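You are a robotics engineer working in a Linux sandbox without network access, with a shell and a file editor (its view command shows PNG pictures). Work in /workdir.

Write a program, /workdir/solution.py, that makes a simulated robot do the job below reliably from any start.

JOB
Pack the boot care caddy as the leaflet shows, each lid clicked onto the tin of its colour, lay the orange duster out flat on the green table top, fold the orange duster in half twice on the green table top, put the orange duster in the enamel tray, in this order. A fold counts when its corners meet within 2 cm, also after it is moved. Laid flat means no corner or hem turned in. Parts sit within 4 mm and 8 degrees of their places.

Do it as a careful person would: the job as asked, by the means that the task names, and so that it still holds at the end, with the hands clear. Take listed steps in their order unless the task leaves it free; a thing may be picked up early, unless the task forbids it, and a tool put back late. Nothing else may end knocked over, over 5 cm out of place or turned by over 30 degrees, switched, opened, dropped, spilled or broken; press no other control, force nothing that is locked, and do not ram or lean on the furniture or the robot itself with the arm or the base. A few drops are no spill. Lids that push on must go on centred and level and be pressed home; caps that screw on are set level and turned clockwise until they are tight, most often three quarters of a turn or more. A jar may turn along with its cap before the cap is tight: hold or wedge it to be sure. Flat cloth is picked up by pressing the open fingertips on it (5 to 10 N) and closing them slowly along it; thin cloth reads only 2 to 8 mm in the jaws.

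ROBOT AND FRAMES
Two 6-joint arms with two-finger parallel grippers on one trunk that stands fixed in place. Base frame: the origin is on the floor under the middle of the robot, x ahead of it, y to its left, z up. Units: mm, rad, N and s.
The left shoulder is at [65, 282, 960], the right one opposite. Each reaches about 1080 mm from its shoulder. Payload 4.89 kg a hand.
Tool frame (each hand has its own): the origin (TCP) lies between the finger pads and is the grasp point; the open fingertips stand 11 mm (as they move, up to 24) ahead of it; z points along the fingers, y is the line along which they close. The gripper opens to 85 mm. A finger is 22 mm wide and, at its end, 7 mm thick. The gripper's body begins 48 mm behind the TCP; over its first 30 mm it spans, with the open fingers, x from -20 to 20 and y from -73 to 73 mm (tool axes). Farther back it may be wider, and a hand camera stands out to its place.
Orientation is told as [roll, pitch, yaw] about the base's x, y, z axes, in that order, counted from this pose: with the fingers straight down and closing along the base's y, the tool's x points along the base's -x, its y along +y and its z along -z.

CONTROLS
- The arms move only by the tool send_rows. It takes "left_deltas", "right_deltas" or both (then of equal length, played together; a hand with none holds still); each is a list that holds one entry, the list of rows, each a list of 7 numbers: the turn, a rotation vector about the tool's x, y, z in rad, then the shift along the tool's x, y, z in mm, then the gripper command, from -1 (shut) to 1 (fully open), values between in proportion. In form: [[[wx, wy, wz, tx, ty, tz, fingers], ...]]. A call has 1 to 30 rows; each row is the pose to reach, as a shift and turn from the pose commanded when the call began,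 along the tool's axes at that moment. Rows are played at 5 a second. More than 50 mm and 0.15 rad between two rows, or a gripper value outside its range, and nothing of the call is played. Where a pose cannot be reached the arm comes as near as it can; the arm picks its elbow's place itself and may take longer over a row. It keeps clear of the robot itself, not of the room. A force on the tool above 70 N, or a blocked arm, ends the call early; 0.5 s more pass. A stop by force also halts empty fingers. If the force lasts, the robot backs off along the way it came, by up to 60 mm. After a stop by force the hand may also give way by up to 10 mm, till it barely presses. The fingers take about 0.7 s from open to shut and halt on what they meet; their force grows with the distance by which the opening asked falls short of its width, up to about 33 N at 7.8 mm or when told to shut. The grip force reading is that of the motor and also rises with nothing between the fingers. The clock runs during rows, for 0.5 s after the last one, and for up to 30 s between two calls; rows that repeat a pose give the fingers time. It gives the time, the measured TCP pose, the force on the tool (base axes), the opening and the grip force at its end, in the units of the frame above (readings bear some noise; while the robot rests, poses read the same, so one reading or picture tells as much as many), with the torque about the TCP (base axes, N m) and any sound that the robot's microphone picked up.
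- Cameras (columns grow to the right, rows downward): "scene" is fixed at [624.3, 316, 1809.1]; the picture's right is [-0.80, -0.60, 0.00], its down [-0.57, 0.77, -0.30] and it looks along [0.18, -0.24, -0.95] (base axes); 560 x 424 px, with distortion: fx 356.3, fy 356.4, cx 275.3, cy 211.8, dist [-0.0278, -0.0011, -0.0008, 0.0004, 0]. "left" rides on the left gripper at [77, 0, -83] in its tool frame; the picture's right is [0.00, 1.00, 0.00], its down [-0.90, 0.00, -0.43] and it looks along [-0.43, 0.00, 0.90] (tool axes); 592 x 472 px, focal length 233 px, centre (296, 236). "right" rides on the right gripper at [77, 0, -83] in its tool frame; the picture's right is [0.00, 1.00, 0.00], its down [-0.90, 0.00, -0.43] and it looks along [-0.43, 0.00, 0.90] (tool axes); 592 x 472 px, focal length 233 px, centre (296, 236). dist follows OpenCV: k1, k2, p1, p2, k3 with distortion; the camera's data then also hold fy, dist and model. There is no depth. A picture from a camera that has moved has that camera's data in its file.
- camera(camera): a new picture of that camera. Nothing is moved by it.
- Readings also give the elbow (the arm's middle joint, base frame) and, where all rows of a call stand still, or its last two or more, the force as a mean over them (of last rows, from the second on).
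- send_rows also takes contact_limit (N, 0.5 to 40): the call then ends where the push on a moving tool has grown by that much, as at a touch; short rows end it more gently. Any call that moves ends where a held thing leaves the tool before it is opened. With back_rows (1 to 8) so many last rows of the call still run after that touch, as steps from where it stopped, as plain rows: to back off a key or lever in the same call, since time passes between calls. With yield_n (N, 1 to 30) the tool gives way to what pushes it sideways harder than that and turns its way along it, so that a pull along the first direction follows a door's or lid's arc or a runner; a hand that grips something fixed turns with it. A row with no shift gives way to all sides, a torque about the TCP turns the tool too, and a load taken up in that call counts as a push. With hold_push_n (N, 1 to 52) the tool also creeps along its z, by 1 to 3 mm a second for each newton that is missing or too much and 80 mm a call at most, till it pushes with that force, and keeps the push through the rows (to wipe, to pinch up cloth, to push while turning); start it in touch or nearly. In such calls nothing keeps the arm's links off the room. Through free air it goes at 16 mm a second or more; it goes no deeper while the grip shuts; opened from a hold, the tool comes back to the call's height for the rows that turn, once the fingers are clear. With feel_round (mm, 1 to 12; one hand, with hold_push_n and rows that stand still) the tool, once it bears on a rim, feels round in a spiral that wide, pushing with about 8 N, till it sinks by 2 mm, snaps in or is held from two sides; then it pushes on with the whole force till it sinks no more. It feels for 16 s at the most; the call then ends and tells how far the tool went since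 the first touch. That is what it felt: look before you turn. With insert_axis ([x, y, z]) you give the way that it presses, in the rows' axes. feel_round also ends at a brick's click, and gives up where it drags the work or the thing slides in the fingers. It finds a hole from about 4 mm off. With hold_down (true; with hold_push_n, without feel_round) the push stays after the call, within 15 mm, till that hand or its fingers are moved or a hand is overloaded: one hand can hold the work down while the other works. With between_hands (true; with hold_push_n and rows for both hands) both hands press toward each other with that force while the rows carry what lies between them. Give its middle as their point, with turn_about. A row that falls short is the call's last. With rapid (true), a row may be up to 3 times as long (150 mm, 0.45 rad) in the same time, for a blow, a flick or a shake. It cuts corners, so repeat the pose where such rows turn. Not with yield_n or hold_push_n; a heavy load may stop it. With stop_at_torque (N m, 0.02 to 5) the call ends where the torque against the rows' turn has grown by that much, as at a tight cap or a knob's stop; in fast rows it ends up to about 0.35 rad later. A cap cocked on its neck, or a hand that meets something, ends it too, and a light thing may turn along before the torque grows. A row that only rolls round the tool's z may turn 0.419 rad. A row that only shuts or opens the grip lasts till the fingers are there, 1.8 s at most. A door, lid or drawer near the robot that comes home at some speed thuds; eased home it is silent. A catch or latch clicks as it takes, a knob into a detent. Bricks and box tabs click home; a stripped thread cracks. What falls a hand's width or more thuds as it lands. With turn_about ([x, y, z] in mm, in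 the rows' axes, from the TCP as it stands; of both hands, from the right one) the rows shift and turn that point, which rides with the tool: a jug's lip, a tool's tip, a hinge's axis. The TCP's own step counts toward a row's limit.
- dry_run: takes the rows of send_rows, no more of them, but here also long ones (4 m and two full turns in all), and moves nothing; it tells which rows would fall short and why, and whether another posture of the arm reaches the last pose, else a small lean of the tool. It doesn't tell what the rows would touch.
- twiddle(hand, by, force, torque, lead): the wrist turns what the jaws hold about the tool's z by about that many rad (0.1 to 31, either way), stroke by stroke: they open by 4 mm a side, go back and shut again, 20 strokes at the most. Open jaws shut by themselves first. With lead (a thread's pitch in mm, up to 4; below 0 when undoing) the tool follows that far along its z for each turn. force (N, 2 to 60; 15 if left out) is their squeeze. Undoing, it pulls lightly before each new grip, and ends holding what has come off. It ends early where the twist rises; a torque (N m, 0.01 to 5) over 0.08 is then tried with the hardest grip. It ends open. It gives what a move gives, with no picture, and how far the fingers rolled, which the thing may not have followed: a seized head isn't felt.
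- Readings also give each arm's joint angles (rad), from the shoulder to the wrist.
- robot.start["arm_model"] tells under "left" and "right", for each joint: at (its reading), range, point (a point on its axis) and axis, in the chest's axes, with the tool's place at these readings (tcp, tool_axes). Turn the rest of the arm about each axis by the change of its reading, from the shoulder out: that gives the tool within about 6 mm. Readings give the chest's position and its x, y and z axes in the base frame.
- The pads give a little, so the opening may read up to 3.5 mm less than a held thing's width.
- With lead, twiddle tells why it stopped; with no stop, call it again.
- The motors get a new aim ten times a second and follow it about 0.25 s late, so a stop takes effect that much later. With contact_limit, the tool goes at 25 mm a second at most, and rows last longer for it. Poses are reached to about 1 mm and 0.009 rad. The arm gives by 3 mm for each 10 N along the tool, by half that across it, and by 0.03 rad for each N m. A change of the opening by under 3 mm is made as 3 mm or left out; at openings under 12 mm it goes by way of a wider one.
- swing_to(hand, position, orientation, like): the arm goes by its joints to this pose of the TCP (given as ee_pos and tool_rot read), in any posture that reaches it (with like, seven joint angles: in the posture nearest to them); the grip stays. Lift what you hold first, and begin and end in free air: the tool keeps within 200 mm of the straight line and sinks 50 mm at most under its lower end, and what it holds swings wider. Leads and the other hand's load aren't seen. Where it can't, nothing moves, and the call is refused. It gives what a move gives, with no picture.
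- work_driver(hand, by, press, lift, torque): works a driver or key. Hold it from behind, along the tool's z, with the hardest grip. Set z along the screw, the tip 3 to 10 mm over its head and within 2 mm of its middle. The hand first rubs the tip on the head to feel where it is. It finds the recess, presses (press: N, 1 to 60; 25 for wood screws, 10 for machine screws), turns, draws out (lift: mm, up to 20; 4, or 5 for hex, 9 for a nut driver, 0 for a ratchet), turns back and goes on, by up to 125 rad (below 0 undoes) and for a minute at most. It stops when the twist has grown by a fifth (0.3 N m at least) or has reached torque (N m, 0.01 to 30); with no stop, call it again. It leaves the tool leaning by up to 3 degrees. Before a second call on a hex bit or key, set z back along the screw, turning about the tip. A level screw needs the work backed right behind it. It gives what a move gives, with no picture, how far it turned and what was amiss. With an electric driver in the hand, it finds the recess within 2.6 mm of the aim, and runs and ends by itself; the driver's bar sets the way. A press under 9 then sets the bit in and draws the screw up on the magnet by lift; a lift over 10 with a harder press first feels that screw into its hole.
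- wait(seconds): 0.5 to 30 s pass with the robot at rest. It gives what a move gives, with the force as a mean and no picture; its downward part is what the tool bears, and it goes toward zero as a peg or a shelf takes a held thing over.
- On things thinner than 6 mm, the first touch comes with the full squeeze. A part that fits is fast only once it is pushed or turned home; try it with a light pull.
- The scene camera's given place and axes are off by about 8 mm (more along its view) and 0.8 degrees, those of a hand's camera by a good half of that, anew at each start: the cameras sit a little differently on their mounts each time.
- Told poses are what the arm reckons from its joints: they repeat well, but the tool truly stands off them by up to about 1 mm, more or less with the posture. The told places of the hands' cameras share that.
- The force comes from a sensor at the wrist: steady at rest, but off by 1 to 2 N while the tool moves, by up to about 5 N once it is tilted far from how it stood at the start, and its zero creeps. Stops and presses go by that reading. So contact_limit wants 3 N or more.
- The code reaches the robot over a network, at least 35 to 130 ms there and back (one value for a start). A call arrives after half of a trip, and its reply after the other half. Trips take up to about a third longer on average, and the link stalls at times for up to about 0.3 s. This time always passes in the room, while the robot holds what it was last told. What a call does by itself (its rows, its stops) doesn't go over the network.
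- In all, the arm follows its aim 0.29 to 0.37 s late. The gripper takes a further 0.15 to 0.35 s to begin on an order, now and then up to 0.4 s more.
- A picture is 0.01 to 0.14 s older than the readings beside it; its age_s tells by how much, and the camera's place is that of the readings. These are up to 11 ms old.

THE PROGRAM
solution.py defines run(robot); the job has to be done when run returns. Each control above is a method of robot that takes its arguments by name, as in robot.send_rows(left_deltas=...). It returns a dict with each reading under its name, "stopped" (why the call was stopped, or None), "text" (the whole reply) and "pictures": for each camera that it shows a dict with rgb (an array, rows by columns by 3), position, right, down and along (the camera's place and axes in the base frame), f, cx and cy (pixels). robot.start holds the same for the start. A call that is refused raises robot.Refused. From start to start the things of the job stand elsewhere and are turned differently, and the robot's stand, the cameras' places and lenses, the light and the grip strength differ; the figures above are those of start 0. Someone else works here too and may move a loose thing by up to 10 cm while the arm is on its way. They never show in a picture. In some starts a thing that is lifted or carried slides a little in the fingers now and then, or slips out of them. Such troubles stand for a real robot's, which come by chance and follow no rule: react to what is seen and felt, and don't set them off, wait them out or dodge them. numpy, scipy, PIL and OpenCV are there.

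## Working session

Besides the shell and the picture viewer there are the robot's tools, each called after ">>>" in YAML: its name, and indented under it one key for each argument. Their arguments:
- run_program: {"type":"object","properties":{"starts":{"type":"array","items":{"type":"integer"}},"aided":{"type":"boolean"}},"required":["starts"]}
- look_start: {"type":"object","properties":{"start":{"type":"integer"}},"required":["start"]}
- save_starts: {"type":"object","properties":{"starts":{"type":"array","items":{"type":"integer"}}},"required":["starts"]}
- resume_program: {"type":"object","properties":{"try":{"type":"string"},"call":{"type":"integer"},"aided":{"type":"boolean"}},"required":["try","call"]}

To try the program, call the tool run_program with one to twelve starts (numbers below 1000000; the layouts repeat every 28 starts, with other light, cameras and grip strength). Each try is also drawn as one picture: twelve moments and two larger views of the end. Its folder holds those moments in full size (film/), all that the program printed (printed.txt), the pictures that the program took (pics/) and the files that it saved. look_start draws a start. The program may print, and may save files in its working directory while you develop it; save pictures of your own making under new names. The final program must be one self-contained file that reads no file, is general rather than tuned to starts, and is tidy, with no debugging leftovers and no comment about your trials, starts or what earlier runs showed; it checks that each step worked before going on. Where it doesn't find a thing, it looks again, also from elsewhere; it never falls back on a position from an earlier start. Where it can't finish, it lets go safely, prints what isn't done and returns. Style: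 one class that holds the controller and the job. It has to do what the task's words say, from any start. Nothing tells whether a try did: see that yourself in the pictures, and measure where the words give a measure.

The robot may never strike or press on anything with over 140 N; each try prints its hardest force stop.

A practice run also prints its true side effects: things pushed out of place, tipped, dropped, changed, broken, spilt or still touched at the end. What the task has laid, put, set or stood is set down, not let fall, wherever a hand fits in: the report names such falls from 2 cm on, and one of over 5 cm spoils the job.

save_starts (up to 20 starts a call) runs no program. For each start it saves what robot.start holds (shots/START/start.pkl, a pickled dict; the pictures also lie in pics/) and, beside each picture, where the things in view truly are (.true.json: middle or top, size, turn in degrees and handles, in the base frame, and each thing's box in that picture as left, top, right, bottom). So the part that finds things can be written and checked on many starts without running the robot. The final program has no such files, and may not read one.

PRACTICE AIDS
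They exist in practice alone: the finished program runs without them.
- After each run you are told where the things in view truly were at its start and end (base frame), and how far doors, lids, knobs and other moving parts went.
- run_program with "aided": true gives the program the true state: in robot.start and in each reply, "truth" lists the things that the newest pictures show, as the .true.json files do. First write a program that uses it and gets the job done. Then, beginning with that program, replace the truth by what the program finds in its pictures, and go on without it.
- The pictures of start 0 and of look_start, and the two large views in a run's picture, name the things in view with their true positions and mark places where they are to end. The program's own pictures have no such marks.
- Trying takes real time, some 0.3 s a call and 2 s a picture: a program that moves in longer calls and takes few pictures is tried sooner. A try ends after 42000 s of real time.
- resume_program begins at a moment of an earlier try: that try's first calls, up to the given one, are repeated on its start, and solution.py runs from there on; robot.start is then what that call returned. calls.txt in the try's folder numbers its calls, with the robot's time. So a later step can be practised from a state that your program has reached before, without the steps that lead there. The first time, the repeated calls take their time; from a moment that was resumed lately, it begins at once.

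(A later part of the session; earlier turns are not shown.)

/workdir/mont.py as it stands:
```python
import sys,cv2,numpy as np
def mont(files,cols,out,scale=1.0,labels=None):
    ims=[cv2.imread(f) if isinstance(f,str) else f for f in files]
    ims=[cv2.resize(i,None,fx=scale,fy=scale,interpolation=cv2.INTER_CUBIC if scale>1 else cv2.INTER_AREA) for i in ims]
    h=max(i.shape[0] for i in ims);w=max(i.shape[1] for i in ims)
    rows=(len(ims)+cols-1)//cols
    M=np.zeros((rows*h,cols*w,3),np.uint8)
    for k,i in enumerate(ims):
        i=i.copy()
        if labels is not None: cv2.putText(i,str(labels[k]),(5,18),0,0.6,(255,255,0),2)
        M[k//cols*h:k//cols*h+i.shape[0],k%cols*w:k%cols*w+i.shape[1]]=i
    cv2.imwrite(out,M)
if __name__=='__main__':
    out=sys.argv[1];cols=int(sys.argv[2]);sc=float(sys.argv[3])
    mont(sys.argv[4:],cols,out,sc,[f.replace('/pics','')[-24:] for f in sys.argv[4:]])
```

>>> run_program:
  starts: [15,43]
  aided: true

```text
start 15: the program ran to its end; ended at 188 s after 109 calls; force stops 0; side effects: none; picture: runs/006_start15/film.png
truly, at the start (base frame, mm): boot care caddy middle [933.0, 289.0, 753.0], turned -93.0 degrees; black polish tin middle [742.0, 292.0, 757.0], turned -83.0 degrees; red polish tin middle [729.0, -8.0, 757.0], turned -81.0 degrees; green polish tin middle [739.0, 406.0, 757.0], turned -92.0 degrees; black shoe brush middle [815.0, 225.0, 757.0], turned -95.0 degrees; yellow shoe brush middle [832.0, 344.0, 757.0], turned -91.0 degrees; leather oil bottle middle [646.0, -24.0, 777.0], turned -79.0 degrees; black tin lid middle [676.0, 108.0, 746.0], turned -2.0 degrees; red tin lid middle [633.0, 396.0, 746.0], turned 173.0 degrees; green tin lid middle [623.0, 238.0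, 746.0], turned -97.0 degrees; orange duster middle [942.0, -343.0, 764.0], its own corners [[1014.0, -277.0, 744.0], [1023.0, -350.0, 754.0], [845.0, -333.0, 764.0], [917.0, -237.0, 747.0]], 28% lying open; green table top top [850.0, -260.0, 740.0], turned -90.0 degrees; tray top [747.0, -314.0, 744.0], turned -87.0 degrees; enamel tray middle [747.0, -314.0, 752.0], turned -87.0 degrees
truly, at the end (base frame, mm): boot care caddy middle [917.0, 290.0, 753.0], turned -99.0 degrees; black polish tin middle [952.0, 377.0, 769.0], turned -73.0 degrees; red polish tin middle [729.0, -8.0, 757.0], turned -81.0 degrees; green polish tin middle [739.0, 406.0, 757.0], turned -92.0 degrees; black shoe brush middle [815.0, 225.0, 757.0], turned -95.0 degrees; yellow shoe brush middle [873.0, 234.0, 769.0], turned -97.0 degrees; leather oil bottle middle [631.0, -70.0, 754.0], turned -17.0 degrees; black tin lid middle [952.0, 378.0, 784.0], turned -10.0 degrees; red tin lid middle [633.0, 396.0, 746.0], turned 173.0 degrees; green tin lid middle [623.0, 238.0, 746.0], turned -97.0 degrees; orange duster middle [942.0, -343.0, 764.0], its own corners [[1014.0, -277.0, 744.0], [1023.0, -350.0, 754.0], [845.0, -333.0, 764.0], [917.0, -237.0, 747.0]], 28% lying open; green table top top [850.0, -260.0, 740.0], turned -90.0 degrees; tray top [747.0, -314.0, 744.0], turned -87.0 degrees; leaflet middle [1174.0, 133.0, 873.0], turned -90.0 degrees; enamel tray middle [747.0, -314.0, 752.0], turned -87.0 degrees
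1] w 0.0 gf 25.3 q [0.12, 1.346, 0.0, 0.284, 1.632, 1.576, 0.07]
['time_s: 172.1', "left joints allow a turn about the tool's z of: [3.142, -2.967]", 'the left tool went since the first touch: [3.8, 1.6, 0.0]']
   truth 402 {'name': 'leather oil bottle', 'centre': [631.0, -70.0, 754.0], 'size': [28.0, 28.0, 75.0], 'yaw': -17.0, 'tilt': 90, 'foot_top_z': [735.0, 773.0]}
 left t 175.5 [942.6, 179.8, 789.9] [-0.002, -0.005, -0.051] err [-1.  -0.1 -0.9] F [-0.4, 0.2, 0.3] w 38.0 gf 0.0 q [0.119, 1.33, 0.0, 0.319, 1.655, 1.569, 0.068]
 left t 176.9 [942.7, 179.3, 857.2] [-0.002, -0.007, -0.051] err [-0.9 -0.6 -3.6] F [-0.4, -0.2, 0.3] w 38.0 gf 0.1 q [0.119, 1.339, 0.0, 0.129, 1.473, 1.569, 0.068]
   truth 409 {'name': 'leather oil bottle', 'centre': [631.0, -70.0, 754.0], 'size': [28.0, 28.0, 75.0], 'yaw': -17.0, 'tilt': 90, 'foot_top_z': [735.0, 773.0]}
{'name': 'boot care caddy', 'centre': [931.0, 290.0, 753.0], 'size': [250.0, 116.0, 26.0], 'yaw': -94.0, 'tilt': 0, 'foot_top_z': [740.0, 766.0]}
 left t 178.6 [951.6, 243.5, 855.4] [-0.002, -0.005, -0.05] err [-1.1 -0.4 -4.6] F [0.0, 0.0, 0.1] w 0.0 gf 27.2 q [0.047, 1.269, 0.0, 0.274, 1.55, 1.569, -0.003]
 left t 180.0 [951.7, 243.5, 795.9] [-0.002, -0.005, -0.05] err [-1.  -0.4 -4.1] F [-0.3, 0.2, 0.9] w 0.0 gf 27.7 q [0.047, 1.288, 0.0, 0.389, 1.682, 1.569, -0.003]
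STOP stopped in row 1 (left hand): the force on the tool changed by as much as was asked; the commanded pose now lies on the row's line, as far along as the tool got
touch left t 181.9 [951.8, 243.0, 776.8] [-0.002, -0.005, -0.05] err [0. 0. 0.] F [-0.3, 0.4, 0.7] w 0.0 gf 27.4 q [0.047, 1.302, 0.0, 0.408, 1.716, 1.569, -0.003]
 []
 left t 183.1 [951.9, 242.9, 781.0] [-0.002, -0.005, -0.05] err [ 0.1 -0.1  0.2] F [-0.2, 0.6, 0.2] w 0.0 gf 27.2 q [0.047, 1.299, 0.0, 0.405, 1.709, 1.569, -0.003]
touch left t 185.3 [916.9, 242.7, 781.0] [-0.002, -0.007, -0.051] err [ 0.1 -0.3  0.2] F [2.0, 0.1, 0.1] w 0.0 gf 27.2 q [0.049, 1.147, 0.0, 0.716, 1.869, 1.569, -0.002]
 []
   truth 424 {'name': 'boot care caddy', 'centre': [917.0, 290.0, 753.0], 'size': [250.0, 116.0, 26.0], 'yaw': -99.0, 'tilt': 0, 'foot_top_z': [740.0, 766.0]}
 left t 186.6 [921.3, 242.9, 780.8] [-0.001, -0.006, -0.051] err [-0.5 -0.1  0. ] F [-0.4, -0.1, 0.5] w 0.0 gf 27.1 q [0.049, 1.164, 0.0, 0.681, 1.848, 1.569, -0.002]
 left t 187.9 [921.8, 242.2, 860.7] [-0.001, -0.006, -0.051] err [ 0.  -0.8 -0.1] F [-0.2, 0.4, -0.1] w 0.0 gf 27.2 q [0.051, 1.105, 0.0, 0.592, 1.702, 1.569, 0.0]

start 43: the program ran to its end; ended at 175 s after 109 calls; force stops 1, the hardest at 70 N; side effects: none; picture: runs/006_start43/film.png
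truly, at the start (base frame, mm): boot care caddy middle [933.0, 289.0, 753.0], turned -93.0 degrees; black polish tin middle [742.0, 292.0, 757.0], turned -83.0 degrees; red polish tin middle [729.0, -8.0, 757.0], turned -81.0 degrees; green polish tin middle [739.0, 406.0, 757.0], turned -92.0 degrees; black shoe brush middle [815.0, 225.0, 757.0], turned -95.0 degrees; yellow shoe brush middle [832.0, 344.0, 757.0], turned -91.0 degrees; leather oil bottle middle [646.0, -24.0, 777.0], turned -79.0 degrees; black tin lid middle [676.0, 108.0, 746.0], turned -2.0 degrees; red tin lid middle [633.0, 396.0, 746.0], turned 173.0 degrees; green tin lid middle [623.0, 238.0, 746.0], turned -97.0 degrees; orange duster middle [942.0, -343.0, 764.0], its own corners [[1014.0, -277.0, 744.0], [1023.0, -350.0, 754.0], [845.0, -333.0, 764.0], [917.0, -237.0, 747.0]], 28% lying open; green table top top [850.0, -260.0, 740.0], turned -90.0 degrees; tray top [747.0, -314.0, 744.0], turned -87.0 degrees; enamel tray middle [747.0, -314.0, 752.0], turned -87.0 degrees
truly, at the end (base frame, mm): boot care caddy middle [917.0, 290.0, 753.0], turned -99.0 degrees; black polish tin middle [952.0, 378.0, 769.0], turned -90.0 degrees; red polish tin middle [729.0, -8.0, 757.0], turned -81.0 degrees; green polish tin middle [739.0, 406.0, 757.0], turned -92.0 degrees; black shoe brush middle [815.0, 225.0, 757.0], turned -95.0 degrees; yellow shoe brush middle [871.0, 234.0, 769.0], turned -100.0 degrees; leather oil bottle middle [649.0, -18.0, 754.0], turned -14.0 degrees; black tin lid middle [952.0, 378.0, 784.0], turned -8.0 degrees; red tin lid middle [633.0, 396.0, 746.0], turned 173.0 degrees; green tin lid middle [623.0, 238.0, 746.0], turned -97.0 degrees; orange duster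 middle [942.0, -343.0, 764.0], its own corners [[1014.0, -277.0, 744.0], [1023.0, -350.0, 754.0], [845.0, -333.0, 764.0], [917.0, -237.0, 747.0]], 28% lying open; green table top top [850.0, -260.0, 740.0], turned -90.0 degrees; tray top [747.0, -314.0, 744.0], turned -87.0 degrees; leaflet middle [1174.0, 133.0, 873.0], turned -90.0 degrees; enamel tray middle [747.0, -314.0, 752.0], turned -87.0 degrees
, 1.328, 0.0, 0.319, 1.651, 1.573, 0.091]
['time_s: 160.1', "left joints allow a turn about the tool's z of: [3.142, -2.967]", 'the left tool went since the first touch: [3.0, -3.3, 0.0]', 'stops so far: 1, the hardest at 70 N']
   truth 395 {'name': 'leather oil bottle', 'centre': [649.0, -18.0, 754.0], 'size': [28.0, 28.0, 75.0], 'yaw': -14.0, 'tilt': 90, 'foot_top_z': [734.0, 774.0]}
 left t 163.1 [940.1, 175.2, 789.8] [0.002, -0.003, -0.035] err [0. 0. 0.] F [-0.2, -0.7, -0.6] w 38.0 gf 0.1 q [0.124, 1.326, 0.0, 0.323, 1.653, 1.573, 0.091]
 left t 164.4 [939.3, 173.3, 855.6] [-0.004, 0.003, -0.035] err [-0.8 -1.9 -4.2] F [0.3, 0.0, 0.3] w 38.0 gf 0.1 q [0.126, 1.344, 0.0, 0.119, 1.459, 1.567, 0.091]
   truth 403 {'name': 'leather oil bottle', 'centre': [649.0, -18.0, 754.0], 'size': [28.0, 28.0, 75.0], 'yaw': -14.0, 'tilt': 90, 'foot_top_z': [734.0, 774.0]}
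{'name': 'boot care caddy', 'centre': [938.0, 290.0, 753.0], 'size': [250.0, 116.0, 26.0], 'yaw': -92.0, 'tilt': 0, 'foot_top_z': [740.0, 766.0]}
 left t 165.8 [952.4, 242.2, 855.6] [-0.003, 0.003, -0.033] err [-0.3 -1.7 -4.4] F [-0.1, -0.8, 0.1] w 0.0 gf 22.5 q [0.047, 1.299, 0.0, 0.211, 1.506, 1.567, 0.014]
 left t 167.2 [951.8, 241.5, 795.5] [-0.004, 0.003, -0.035] err [-0.9 -2.4 -4.5] F [0.4, 0.1, -0.1] w 0.0 gf 22.8 q [0.049, 1.302, 0.0, 0.358, 1.656, 1.567, 0.014]
STOP stopped in row 1 (left hand): the force on the tool changed by as much as was asked; the commanded pose now lies on the row's line, as far along as the tool got
touch left t 169.0 [951.6, 241.5, 775.7] [-0.004, 0.003, -0.035] err [0. 0. 0.] F [-0.3, -0.3, 1.4] w 0.0 gf 22.7 q [0.049, 1.316, 0.0, 0.38, 1.693, 1.567, 0.014]
 []
 left t 170.2 [951.5, 241.6, 780.0] [-0.004, 0.003, -0.035] err [-0.1  0.1  0.3] F [0.2, -0.2, -0.2] w 0.0 gf 22.5 q [0.049, 1.312, 0.0, 0.377, 1.686, 1.567, 0.014]
touch left t 172.3 [916.7, 242.1, 779.9] [-0.004, 0.002, -0.035] err [0.1 0.6 0.2] F [2.7, -0.8, -0.1] w 0.0 gf 22.6 q [0.051, 1.155, 0.0, 0.7, 1.852, 1.567, 0.016]
 []
   truth 419 {'name': 'boot care caddy', 'centre': [917.0, 290.0, 753.0], 'size': [250.0, 116.0, 26.0], 'yaw': -99.0, 'tilt': 0, 'foot_top_z': [740.0, 766.0]}
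 left t 173.5 [921.6, 242.1, 779.9] [-0.004, 0.003, -0.035] err [0.  0.6 0.2] F [0.0, -0.8, -0.2] w 0.0 gf 21.9 q [0.049, 1.175, 0.0, 0.66, 1.831, 1.567, 0.016]
 left t 174.8 [921.4, 241.6, 860.2] [-0.004, 0.003, -0.035] err [-0.2  0.1  0.5] F [0.4, -0.9, -0.7] w 0.0 gf 22.3 q [0.051, 1.11, 0.0, 0.578, 1.686, 1.567, 0.016]
```

```bash
cd /workdir; for d in runs/*start15 ; do sed -e 's/ q \[.*//' -e "s/'size.*'yaw'/yaw/" $d/printed.txt | cut -c1-330; done; ls -la --time-style=full-iso runs/*start15 runs/*start43
```

```text
 left t 3.4 [659.7, 20.2, 789.7] [-0.002, 0.0, 0.0] err [-0.3  0.2 -0.3] F [-0.2, 0.2, 0.5] w 85.2 gf 0.1
STOP stopped in row 2 (left hand): the force on the tool changed by as much as was asked; the commanded pose now lies on the row's line, as far along as the tool got
touch left t 6.2 [659.9, 20.4, 751.7] [0.0, 0.0, 0.0] err [0. 0. 0.] F [0.4, 0.1, 1.6] w 85.2 gf 0.4
 []
   w 85 model 11.027264063762559
 left t 7.3 [659.8, 19.8, 789.8] [-0.002, 0.0, 0.0] err [-0.2 -0.2 -0.2] F [-0.3, -0.5, 0.3] w 85.2 gf 0.1
 left t 9.7 [659.8, 19.8, 789.8] [-0.002, 0.0, 0.0] err [-0.2 -0.2 -0.2] F [-0.2, -0.8, 0.2] w 57.2 gf 0.0
STOP stopped in row 2 (left hand): the force on the tool changed by as much as was asked; the commanded pose now lies on the row's line, as far along as the tool got
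touch left t 12.1 [660.0, 19.7, 760.2] [-0.002, 0.0, -0.002] err [0. 0. 0.] F [-0.1, -0.4, 2.3] w 57.2 gf 0.1
 []
   w 57 model 20.0302416709185
 left t 13.3 [660.1, 19.8, 789.4] [-0.002, 0.0, 0.0] err [ 0.1 -0.2 -0.6] F [-0.6, -0.1, -0.1] w 57.2 gf 0.1
 left t 15.0 [660.0, 19.8, 789.4] [-0.002, 0.0, 0.0] err [ 0.  -0.2 -0.6] F [-0.3, -0.2, -0.3] w 28.4 gf 0.0
STOP stopped in row 2 (left hand): the force on the tool changed by as much as was asked; the commanded pose now lies on the row's line, as far along as the tool got
touch left t 17.4 [660.2, 19.8, 764.4] [-0.002, 0.0, 0.0] err [0. 0. 0.] F [-0.1, -0.1, 1.1] w 28.4 gf 0.1
 []
   w 28 model 24.384989117881155
 left t 18.6 [659.9, 20.1, 790.2] [-0.002, 0.0, -0.002] err [-0.1  0.1  0.2] F [-0.1, 0.2, 0.5] w 28.4 gf 0.1
 left t 20.4 [659.9, 20.0, 790.2] [0.007, 0.002, -0.002] err [-0.1  0.   0.2] F [-0.1, -0.1, 0.0] w 0.0 gf 24.7
STOP stopped in row 2 (left hand): the force on the tool changed by as much as was asked; the commanded pose now lies on the row's line, as far along as the tool got
touch left t 22.6 [660.4, 20.5, 764.7] [0.007, 0.002, -0.002] err [0. 0. 0.] F [-0.6, -0.9, 1.2] w 0.0 gf 24.6
 []
   w 0 model 24.88027826631356
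 left t 23.8 [659.2, 20.6, 790.0] [0.007, 0.002, -0.002] err [-0.8  0.6  0. ] F [-0.1, -0.2, 0.1] w 0.0 gf 24.4
 left t 25.4 [698.7, 20.8, 900.6] [0.005, -0.002, 0.0] err [-1.3  0.8  0.6] F [0.1, -0.1, 0.4] w 85.2 gf 0.1
 left t 27.8 [740.2, 292.7, 879.3] [0.0, -0.003, -0.002] err [-1.8  0.7 -0.7] F [0.0, 0.0, 0.2] w 64.4 gf 0.1
 left t 29.3 [740.8, 292.5, 813.1] [0.0, -0.003, -0.002] err [-1.2  0.5 -0.4] F [-0.4, -0.1, 0.5] w 64.4 gf 0.1
touch left t 31.5 [740.9, 292.6, 783.1] [0.0, -0.003, -0.002] err [-1.1  0.6 -0.4] F [0.0, -0.1, 0.6] w 64.4 gf 0.0
 []
 left t 34.1 [740.9, 292.5, 783.9] [0.0, -0.003, 0.0] err [-1.1  0.5  0.4] F [0.4, 0.4, 3.0] w 49.6 gf 33.5
   truth 71 {'name': 'black polish tin', 'centre': [742.0, 292.0, 757.0], yaw: -83.0, 'tilt': 0, 'foot_top_z': [740.0, 774.0]}
 left t 35.8 [740.1, 292.6, 879.8] [0.0, -0.003, 0.0] err [-1.9  0.6 -0.2] F [-0.4, 0.1, -0.7] w 49.6 gf 33.1
   truth 77 {'name': 'black polish tin', 'centre': [741.0, 292.0, 853.0], yaw: -83.0, 'tilt': 0, 'foot_top_z': [836.0, 870.0]}
 left t 38.1 [957.7, 380.7, 879.9] [-0.004, 0.002, -0.049] err [-2.1  1.  -0.1] F [-0.5, -0.4, -0.6] w 49.6 gf 33.9
   truth 86 {'name': 'black polish tin', 'centre': [959.0, 380.0, 853.0], yaw: -86.0, 'tilt': 0, 'foot_top_z': [836.0, 870.0]}
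 left t 39.6 [957.7, 380.7, 819.2] [-0.002, -0.005, -0.049] err [-2.1  1.  -0.3] F [-0.4, 0.3, -0.1] w 49.6 gf 33.2
 left t 40.8 [960.1, 379.6, 819.3] [-0.002, -0.003, -0.049] err [-1.8  0.9 -0.5] F [-0.3, 0.0, -0.6] w 49.6 gf 33.5
   truth 95 {'name': 'black polish tin', 'centre': [961.0, 379.0, 792.0], yaw: -86.0, 'tilt': 0, 'foot_top_z': [775.0, 809.0]}
STOP stopped in row 2 (left hand): the force on the tool changed by as much as was asked; the commanded pose now lies on the row's line, as far along as the tool got
touch left t 43.1 [959.0, 380.0, 796.0] [-0.002, -0.005, -0.049] err [0. 0. 0.] F [-0.1, -0.1, 1.0] w 49.6 gf 33.8
 []
   truth 103 {'name': 'black polish tin', 'centre': [960.0, 380.0, 769.0], yaw: -86.0, 'tilt': 0, 'foot_top_z': [752.0, 786.0]}
STOP None
feel left t 60.6 [958.3, 380.0, 796.0] [0.0, -0.01, -0.061] err [0. 0. 0.] F [3.3, -1.5, 7.3] w 49.6 gf 33.3
['time_s: 60.6', "left joints allow a turn about the tool's z of: [2.793, -3.142]", 'the left tool went since the first touch: [-0.6, 0.0, 0.0]']
   truth 169 {'name': 'black polish tin', 'centre': [959.0, 380.0, 769.0], yaw: -86.0, 'tilt': 0, 'foot_top_z': [752.0, 786.0]}
 left t 63.6 [958.4, 380.0, 796.0] [0.0, -0.01, -0.061] err [0.1 0.  0. ] F [0.0, -0.1, 0.2] w 60.4 gf 0.0
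 left t 65.0 [957.9, 380.9, 862.3] [-0.003, -0.003, -0.052] err [-0.4  0.9 -3.7] F [0.0, 0.0, 0.4] w 60.4 gf 0.1
   truth 178 {'name': 'black polish tin', 'centre': [959.0, 380.0, 769.0], yaw: -86.0, 'tilt': 0, 'foot_top_z': [752.0, 786.0]}
{'name': 'boot care caddy', 'centre': [932.0, 289.0, 753.0], yaw: -94.0, 'tilt': 0, 'foot_top_z': [740.0, 766.0]}
 left t 68.1 [679.3, 105.4, 878.6] [0.0, 0.011, 0.011] err [ 3.3 -2.6 -1.4] F [0.4, 0.5, 0.5] w 71.2 gf 0.1
 left t 69.8 [678.7, 104.8, 790.5] [0.0, 0.011, 0.011] err [ 2.7 -3.2 -1.5] F [-0.4, -0.3, 0.5] w 71.2 gf 0.1
touch left t 71.9 [677.5, 104.9, 760.9] [0.0, 0.011, 0.011] err [ 1.5 -3.1 -1.1] F [-0.4, 0.1, 0.8] w 71.2 gf 0.1
 []
 left t 74.5 [677.7, 104.9, 761.3] [0.0, 0.011, 0.011] err [ 1.7 -3.1 -0.7] F [-0.4, 0.2, 0.4] w 56.4 gf 33.3
   truth 197 {'name': 'black tin lid', 'centre': [676.0, 105.0, 746.0], yaw: -2.0, 'tilt': 0, 'foot_top_z': [740.0, 752.0]}
 left t 76.2 [678.6, 105.7, 878.8] [0.0, 0.011, 0.011] err [ 2.6 -2.3 -1.2] F [0.2, 0.0, -0.4] w 56.4 gf 33.5
   truth 201 {'name': 'black tin lid', 'centre': [677.0, 105.0, 864.0], yaw: -2.0, 'tilt': 0, 'foot_top_z': [858.0, 870.0]}
 left t 79.4 [959.6, 380.7, 875.8] [0.002, 0.005, -0.038] err [-0.2  1.  -4.2] F [-0.1, -0.3, 0.2] w 56.4 gf 33.6
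   truth 211 {'name': 'black tin lid', 'centre': [958.0, 380.0, 861.0], yaw: -5.0, 'tilt': 0, 'foot_top_z': [855.0, 867.0]}
 left t 80.9 [958.7, 380.3, 818.1] [0.002, 0.003, -0.04] err [-1.1  0.6 -3.9] F [0.0, 0.2, 0.6] w 56.4 gf 33.4
 left t 82.1 [960.0, 379.5, 822.6] [0.002, 0.003, -0.04] err [-0.9  0.4 -3.4] F [-0.2, 0.3, 0.0] w 56.4 gf 33.7
   truth 218 {'name': 'black tin lid', 'centre': [958.0, 379.0, 807.0], yaw: -5.0, 'tilt': 0, 'foot_top_z': [801.0, 813.0]}
STOP stopped in row 2 (left hand): the force on the tool changed by as much as was asked; the commanded pose now lies on the row's line, as far along as the tool got
touch left t 84.2 [960.1, 380.3, 799.6] [0.0, 0.003, -0.04] err [0. 0. 0.] F [0.1, -0.2, 2.3] w 56.4 gf 33.5
 []
   truth 223 {'name': 'black tin lid', 'centre': [958.0, 380.0, 784.0], yaw: -5.0, 'tilt': 0, 'foot_top_z': [778.0, 791.0]}
STOP None
feel left t 101.8 [959.5, 379.8, 799.8] [0.0, 0.002, -0.057] err [0. 0. 0.] F [0.6, -0.3, 9.1] w 56.4 gf 33.9
['time_s: 101.8', "left joints allow a turn about the tool's z of: [2.793, -3.142]", 'the left tool went since the first touch: [-0.4, -0.2, -0.1]']
   truth 268 {'name': 'black tin lid', 'centre': [958.0, 379.0, 784.0], yaw: -6.0, 'tilt': 0, 'foot_top_z': [778.0, 790.0]}
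 left t 104.3 [959.5, 379.8, 800.0] [0.0, 0.002, -0.057] err [0.  0.  0.2] F [0.5, 0.1, 0.5] w 67.2 gf 0.1
 left t 105.7 [959.2, 380.4, 865.0] [-0.002, 0.01, -0.04] err [-0.3  0.6 -4.8] F [-0.3, 0.2, 0.2] w 67.2 gf 0.0
   truth 274 {'name': 'black tin lid', 'centre': [958.0, 379.0, 784.0], yaw: -6.0, 'tilt': 0, 'foot_top_z': [778.0, 790.0]}
{'name': 'boot care caddy', 'centre': [930.0, 289.0, 753.0], yaw: -94.0, 'tilt': 0, 'foot_top_z': [740.0, 766.0]}
 left t 109.3 [832.2, 342.4, 875.9] [-0.005, 0.002, -1.574] err [ 0.2 -1.6 -4.1] F [-0.3, 0.3, -0.2] w 42.4 gf 0.0
 left t 110.8 [831.9, 342.2, 811.9] [-0.005, 0.002, -1.574] err [-0.1 -1.8 -4.5] F [-0.4, 0.3, 0.7] w 42.4 gf 0.0
touch left t 112.9 [831.7, 342.5, 782.6] [-0.005, 0.002, -1.574] err [-0.3 -1.5 -3.8] F [-0.2, -0.1, 0.1] w 42.4 gf 0.1
 []
 left t 115.5 [831.7, 342.5, 782.6] [-0.005, 0.002, -1.574] err [-0.3 -1.5 -3.8] F [-0.3, -0.1, 0.1] w 28.0 gf 33.9
   truth 288 {'name': 'yellow shoe brush', 'centre': [832.0, 344.0, 757.0], yaw: -90.0, 'tilt': 0, 'foot_top_z': [740.0, 774.0]}
 left t 117.2 [831.7, 342.3, 875.5] [-0.005, 0.002, -1.574] err [-0.3 -1.7 -4.5] F [0.0, 0.0, -0.7] w 28.0 gf 34.1
   truth 291 {'name': 'yellow shoe brush', 'centre': [832.0, 344.0, 850.0], yaw: -90.0, 'tilt': 0, 'foot_top_z': [833.0, 867.0]}
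 left t 119.2 [896.8, 228.0, 875.7] [-0.009, -0.002, -1.607] err [ 2.  -0.9 -4.3] F [0.0, 0.4, -0.1] w 28.0 gf 34.3
   truth 295 {'name': 'yellow shoe brush', 'centre': [897.0, 230.0, 850.0], yaw: -92.0, 'tilt': 0, 'foot_top_z': [833.0, 867.0]}
 left t 120.7 [896.8, 228.3, 818.1] [-0.009, 0.0, -1.607] err [ 2.  -0.6 -4.3] F [-0.4, 0.1, 0.1] w 28.0 gf 33.9
 left t 121.9 [895.1, 229.0, 822.4] [-0.009, -0.002, -1.607] err [ 2.3 -0.5 -4.3] F [-0.8, 0.1, -0.3] w 28.0 gf 34.3
   truth 300 {'name': 'yellow shoe brush', 'centre': [895.0, 231.0, 797.0], yaw: -92.0, 'tilt': 0, 'foot_top_z': [780.0, 814.0]}
STOP stopped in row 2 (left hand): the force on the tool changed by as much as was asked; the commanded pose now lies on the row's line, as far along as the tool got
touch left t 123.8 [894.7, 228.7, 808.6] [-0.009, 0.0, -1.607] err [0. 0. 0.] F [-0.4, 0.6, 1.9] w 28.0 gf 34.0
 []
   truth 305 {'name': 'yellow shoe brush', 'centre': [895.0, 230.0, 783.0], yaw: -92.0, 'tilt': 0, 'foot_top_z': [766.0, 800.0]}
STOP stopped in row 5 (left hand): it sank and bears again, or is held from two sides; the commanded pose is now the measured one
feel left t 129.8 [890.9, 227.9, 794.3] [-0.007, 0.0, -1.607] err [0. 0. 0.] F [-0.3, 1.2, 1.5] w 28.0 gf 34.3
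['time_s: 129.8', "left joints allow a turn about the tool's z of: [1.396, -4.538]", 'the left tool went since the first touch: [-3.7, -0.7, -14.1]', 'stopped in row 5 (left hand): it sank and bears again, or is held from two sides; the commanded pose is now the measured one']
   truth 319 {'name': 'yellow shoe brush', 'centre': [891.0, 230.0, 769.0], yaw: -92.0, 'tilt': 0, 'foot_top_z': [752.0, 786.0]}
 left t 131.8 [891.0, 227.9, 794.4] [-0.007, 0.0, -1.607] err [0.1 0.  0.1] F [-0.6, 0.8, 0.5] w 38.0 gf 0.0
 left t 133.1 [891.1, 228.0, 863.9] [-0.007, 0.0, -1.607] err [ 0.2  0.1 -0.4] F [-0.3, 0.2, 0.2] w 38.0 gf 0.1
   truth 324 {'name': 'yellow shoe brush', 'centre': [891.0, 230.0, 769.0], yaw: -92.0, 'tilt': 0, 'foot_top_z': [752.0, 786.0]}
{'name': 'boot care caddy', 'centre': [930.0, 289.0, 753.0], yaw: -94.0, 'tilt': 0, 'foot_top_z': [740.0, 766.0]}
 left t 136.9 [646.1, -24.1, 879.5] [0.004, -0.004, -0.004] err [ 0.1 -0.1 -0.5] F [0.3, 0.7, 0.7] w 42.0 gf 0.0
 left t 138.4 [646.2, -24.0, 829.1] [0.004, -0.004, -0.005] err [ 0.2  0.  -0.3] F [-0.1, -0.1, 1.1] w 42.0 gf 0.0
touch left t 140.5 [646.8, -24.1, 799.1] [0.004, -0.004, -0.005] err [ 0.8 -0.1 -0.3] F [-0.2, 0.5, 0.2] w 42.0 gf 0.1
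 []
 left t 143.1 [646.8, -24.0, 799.1] [0.003, -0.003, 0.003] err [ 0.8  0.  -0.3] F [-0.1, 0.0, 0.6] w 0.0 gf 25.7
   truth 343 {'name': 'leather oil bottle', 'centre': [631.0, -70.0, 754.0], yaw: -17.0, 'tilt': 90, 'foot_top_z': [735.0, 773.0]}
 left t 144.8 [646.6, -23.7, 880.0] [0.003, -0.003, 0.003] err [0.6 0.3 0. ] F [0.0, 0.2, -0.2] w 0.0 gf 25.5
   truth 346 {'name': 'leather oil bottle', 'centre': [631.0, -70.0, 754.0], yaw: -17.0, 'tilt': 90, 'foot_top_z': [735.0, 773.0]}
 left t 147.9 [939.0, 179.1, 879.4] [-0.005, -0.003, -0.049] err [-10.6  -5.9  -0.6] F [-0.5, 0.0, 0.3] w 0.0 gf 25.6
   truth 350 {'name': 'leather oil bottle', 'centre': [631.0, -70.0, 754.0], yaw: -17.0, 'tilt': 90, 'foot_top_z': [735.0, 773.0]}
 left t 149.5 [938.8, 179.1, 834.9] [-0.005, -0.002, -0.049] err [-10.8  -5.9  -0.5] F [-0.7, 0.1, 0.4] w 0.0 gf 26.0
 left t 151.6 [948.8, 184.1, 835.3] [-0.005, -0.005, -0.049] err [-11.6  -6.8  -0.6] F [-0.1, 0.1, 0.6] w 0.0 gf 25.8
   truth 355 {'name': 'leather oil bottle', 'centre': [631.0, -70.0, 754.0], yaw: -17.0, 'tilt': 90, 'foot_top_z': [735.0, 773.0]}
touch left t 154.4 [939.8, 178.2, 794.9] [-0.005, -0.003, -0.049] err [-9.8 -6.8 -0.5] F [0.6, 0.3, 0.5] w 0.0 gf 25.7
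 []
   truth 360 {'name': 'leather oil bottle', 'centre': [631.0, -70.0, 754.0], yaw: -17.0, 'tilt': 90, 'foot_top_z': [735.0, 773.0]}
STOP None
feel left t 172.1 [943.6, 179.9, 790.8] [0.005, -0.004, -0.051] err [0. 0. 0.] F [-1.0, 4.8, 8.1] w 0.0 gf 25.3
['time_s: 172.1', "left joints allow a turn about the tool's z of: [3.142, -2.967]", 'the left tool went since the first touch: [3.8, 1.6, 0.0]']
   truth 402 {'name': 'leather oil bottle', 'centre': [631.0, -70.0, 754.0], yaw: -17.0, 'tilt': 90, 'foot_top_z': [735.0, 773.0]}
 left t 175.5 [942.6, 179.8, 789.9] [-0.002, -0.005, -0.051] err [-1.  -0.1 -0.9] F [-0.4, 0.2, 0.3] w 38.0 gf 0.0
 left t 176.9 [942.7, 179.3, 857.2] [-0.002, -0.007, -0.051] err [-0.9 -0.6 -3.6] F [-0.4, -0.2, 0.3] w 38.0 gf 0.1
   truth 409 {'name': 'leather oil bottle', 'centre': [631.0, -70.0, 754.0], yaw: -17.0, 'tilt': 90, 'foot_top_z': [735.0, 773.0]}
{'name': 'boot care caddy', 'centre': [931.0, 290.0, 753.0], yaw: -94.0, 'tilt': 0, 'foot_top_z': [740.0, 766.0]}
 left t 178.6 [951.6, 243.5, 855.4] [-0.002, -0.005, -0.05] err [-1.1 -0.4 -4.6] F [0.0, 0.0, 0.1] w 0.0 gf 27.2
 left t 180.0 [951.7, 243.5, 795.9] [-0.002, -0.005, -0.05] err [-1.  -0.4 -4.1] F [-0.3, 0.2, 0.9] w 0.0 gf 27.7
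STOP stopped in row 1 (left hand): the force on the tool changed by as much as was asked; the commanded pose now lies on the row's line, as far along as the tool got
touch left t 181.9 [951.8, 243.0, 776.8] [-0.002, -0.005, -0.05] err [0. 0. 0.] F [-0.3, 0.4, 0.7] w 0.0 gf 27.4
 []
 left t 183.1 [951.9, 242.9, 781.0] [-0.002, -0.005, -0.05] err [ 0.1 -0.1  0.2] F [-0.2, 0.6, 0.2] w 0.0 gf 27.2
touch left t 185.3 [916.9, 242.7, 781.0] [-0.002, -0.007, -0.051] err [ 0.1 -0.3  0.2] F [2.0, 0.1, 0.1] w 0.0 gf 27.2
 []
   truth 424 {'name': 'boot care caddy', 'centre': [917.0, 290.0, 753.0], yaw: -99.0, 'tilt': 0, 'foot_top_z': [740.0, 766.0]}
 left t 186.6 [921.3, 242.9, 780.8] [-0.001, -0.006, -0.051] err [-0.5 -0.1  0. ] F [-0.4, -0.1, 0.5] w 0.0 gf 27.1
 left t 187.9 [921.8, 242.2, 860.7] [-0.001, -0.006, -0.051] err [ 0.  -0.8 -0.1] F [-0.2, 0.4, -0.1] w 0.0 gf 27.2
runs/006_start15:
total 1724
drwxr-xr-x 4 agent agent    4096 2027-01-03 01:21:07.120499093 +0000 .
drwxr-xr-x 6 agent agent    4096 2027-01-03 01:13:38.308519249 +0000 ..
-rw-r--r-- 1 agent agent    2107 1970-01-01 00:00:00.000000000 +0000 calls.txt
drwxr-xr-x 2 agent agent    4096 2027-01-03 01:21:07.100499094 +0000 film
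-rw-r--r-- 1 agent agent 1713066 1970-01-01 00:00:00.000000000 +0000 film.png
drwxr-xr-x 2 agent agent    4096 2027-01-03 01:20:40.980370775 +0000 pics
-rw-r--r-- 1 agent agent   18602 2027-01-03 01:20:44.466498985 +0000 printed.txt
-rw-r--r-- 1 agent agent    4994 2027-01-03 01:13:36.335356456 +0000 solution.py

runs/006_start43:
total 1776
drwxr-xr-x 4 agent agent    4096 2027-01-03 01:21:03.372499262 +0000 .
drwxr-xr-x 6 agent agent    4096 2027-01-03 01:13:38.308519249 +0000 ..
-rw-r--r-- 1 agent agent    2086 1970-01-01 00:00:00.000000000 +0000 calls.txt
drwxr-xr-x 2 agent agent    4096 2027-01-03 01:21:03.360499262 +0000 film
-rw-r--r-- 1 agent agent 1768164 1970-01-01 00:00:00.000000000 +0000 film.png
drwxr-xr-x 2 agent agent    4096 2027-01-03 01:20:37.541096346 +0000 pics
-rw-r--r-- 1 agent agent   18928 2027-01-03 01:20:40.983621273 +0000 printed.txt
-rw-r--r-- 1 agent agent    4994 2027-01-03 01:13:38.315425855 +0000 solution.py
```

```bash
cd /workdir; P=runs/006_start15/pics; ls $P/*.png | wc -l; python3 mont.py v/a.png 5 0.66 $(ls $P/*left.png | head -30); head -12 runs/006_start43/printed.txt | cut -c1-250
```

```text
44
STOP stopped in row 11 (left hand): the force on the tool passed its limit at 70 N (the readings are from after the stop); the commanded pose is now the measured one
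 left t 2.8 [648.2, 34.2, 820.2] [0.0, 0.003, -0.002] err [0. 0. 0.] F [-0.4, 0.9, 4.9] w 85.1 gf 0.0 q [0.389, 0.691, 0.0, 1.492, 2.18, 1.569, 0.386]
STOP stopped in row 1 (left hand): the force on the tool changed by as much as was asked; the commanded pose now lies on the row's line, as far along as the tool got
touch left t 3.9 [647.9, 33.3, 819.0] [-0.007, 0.005, -0.005] err [0. 0. 0.] F [-0.2, 0.9, 4.8] w 86.1 gf 0.8 q [0.387, 0.691, 0.0, 1.494, 2.183, 1.562, 0.382]
 []
   w 85 model 11.027264063762559
 left t 5.0 [662.9, 21.4, 804.1] [-0.031, 0.0, -0.006] err [ 2.9  1.4 14.1] F [2.0, 4.6, 28.7] w 78.5 gf 0.0 q [0.387, 0.744, 0.0, 1.449, 2.203, 1.541, 0.382]
 left t 6.8 [660.7, 21.1, 792.4] [0.002, -0.002, 0.004] err [0.7 1.1 2.4] F [0.9, 0.9, 6.2] w 65.2 gf 1.8 q [0.4, 0.763, 0.0, 1.445, 2.208, 1.573, 0.403]
STOP stopped in row 1 (left hand): the force on the tool changed by as much as was asked; the commanded pose now lies on the row's line, as far along as the tool got
touch left t 7.9 [661.4, 21.0, 792.4] [0.002, 0.0, 0.004] err [0. 0. 0.] F [0.9, 1.3, 5.2] w 65.2 gf 1.1 q [0.4, 0.763, 0.0, 1.443, 2.206, 1.573, 0.403]
 []
   w 57 model 20.0302416709185
```

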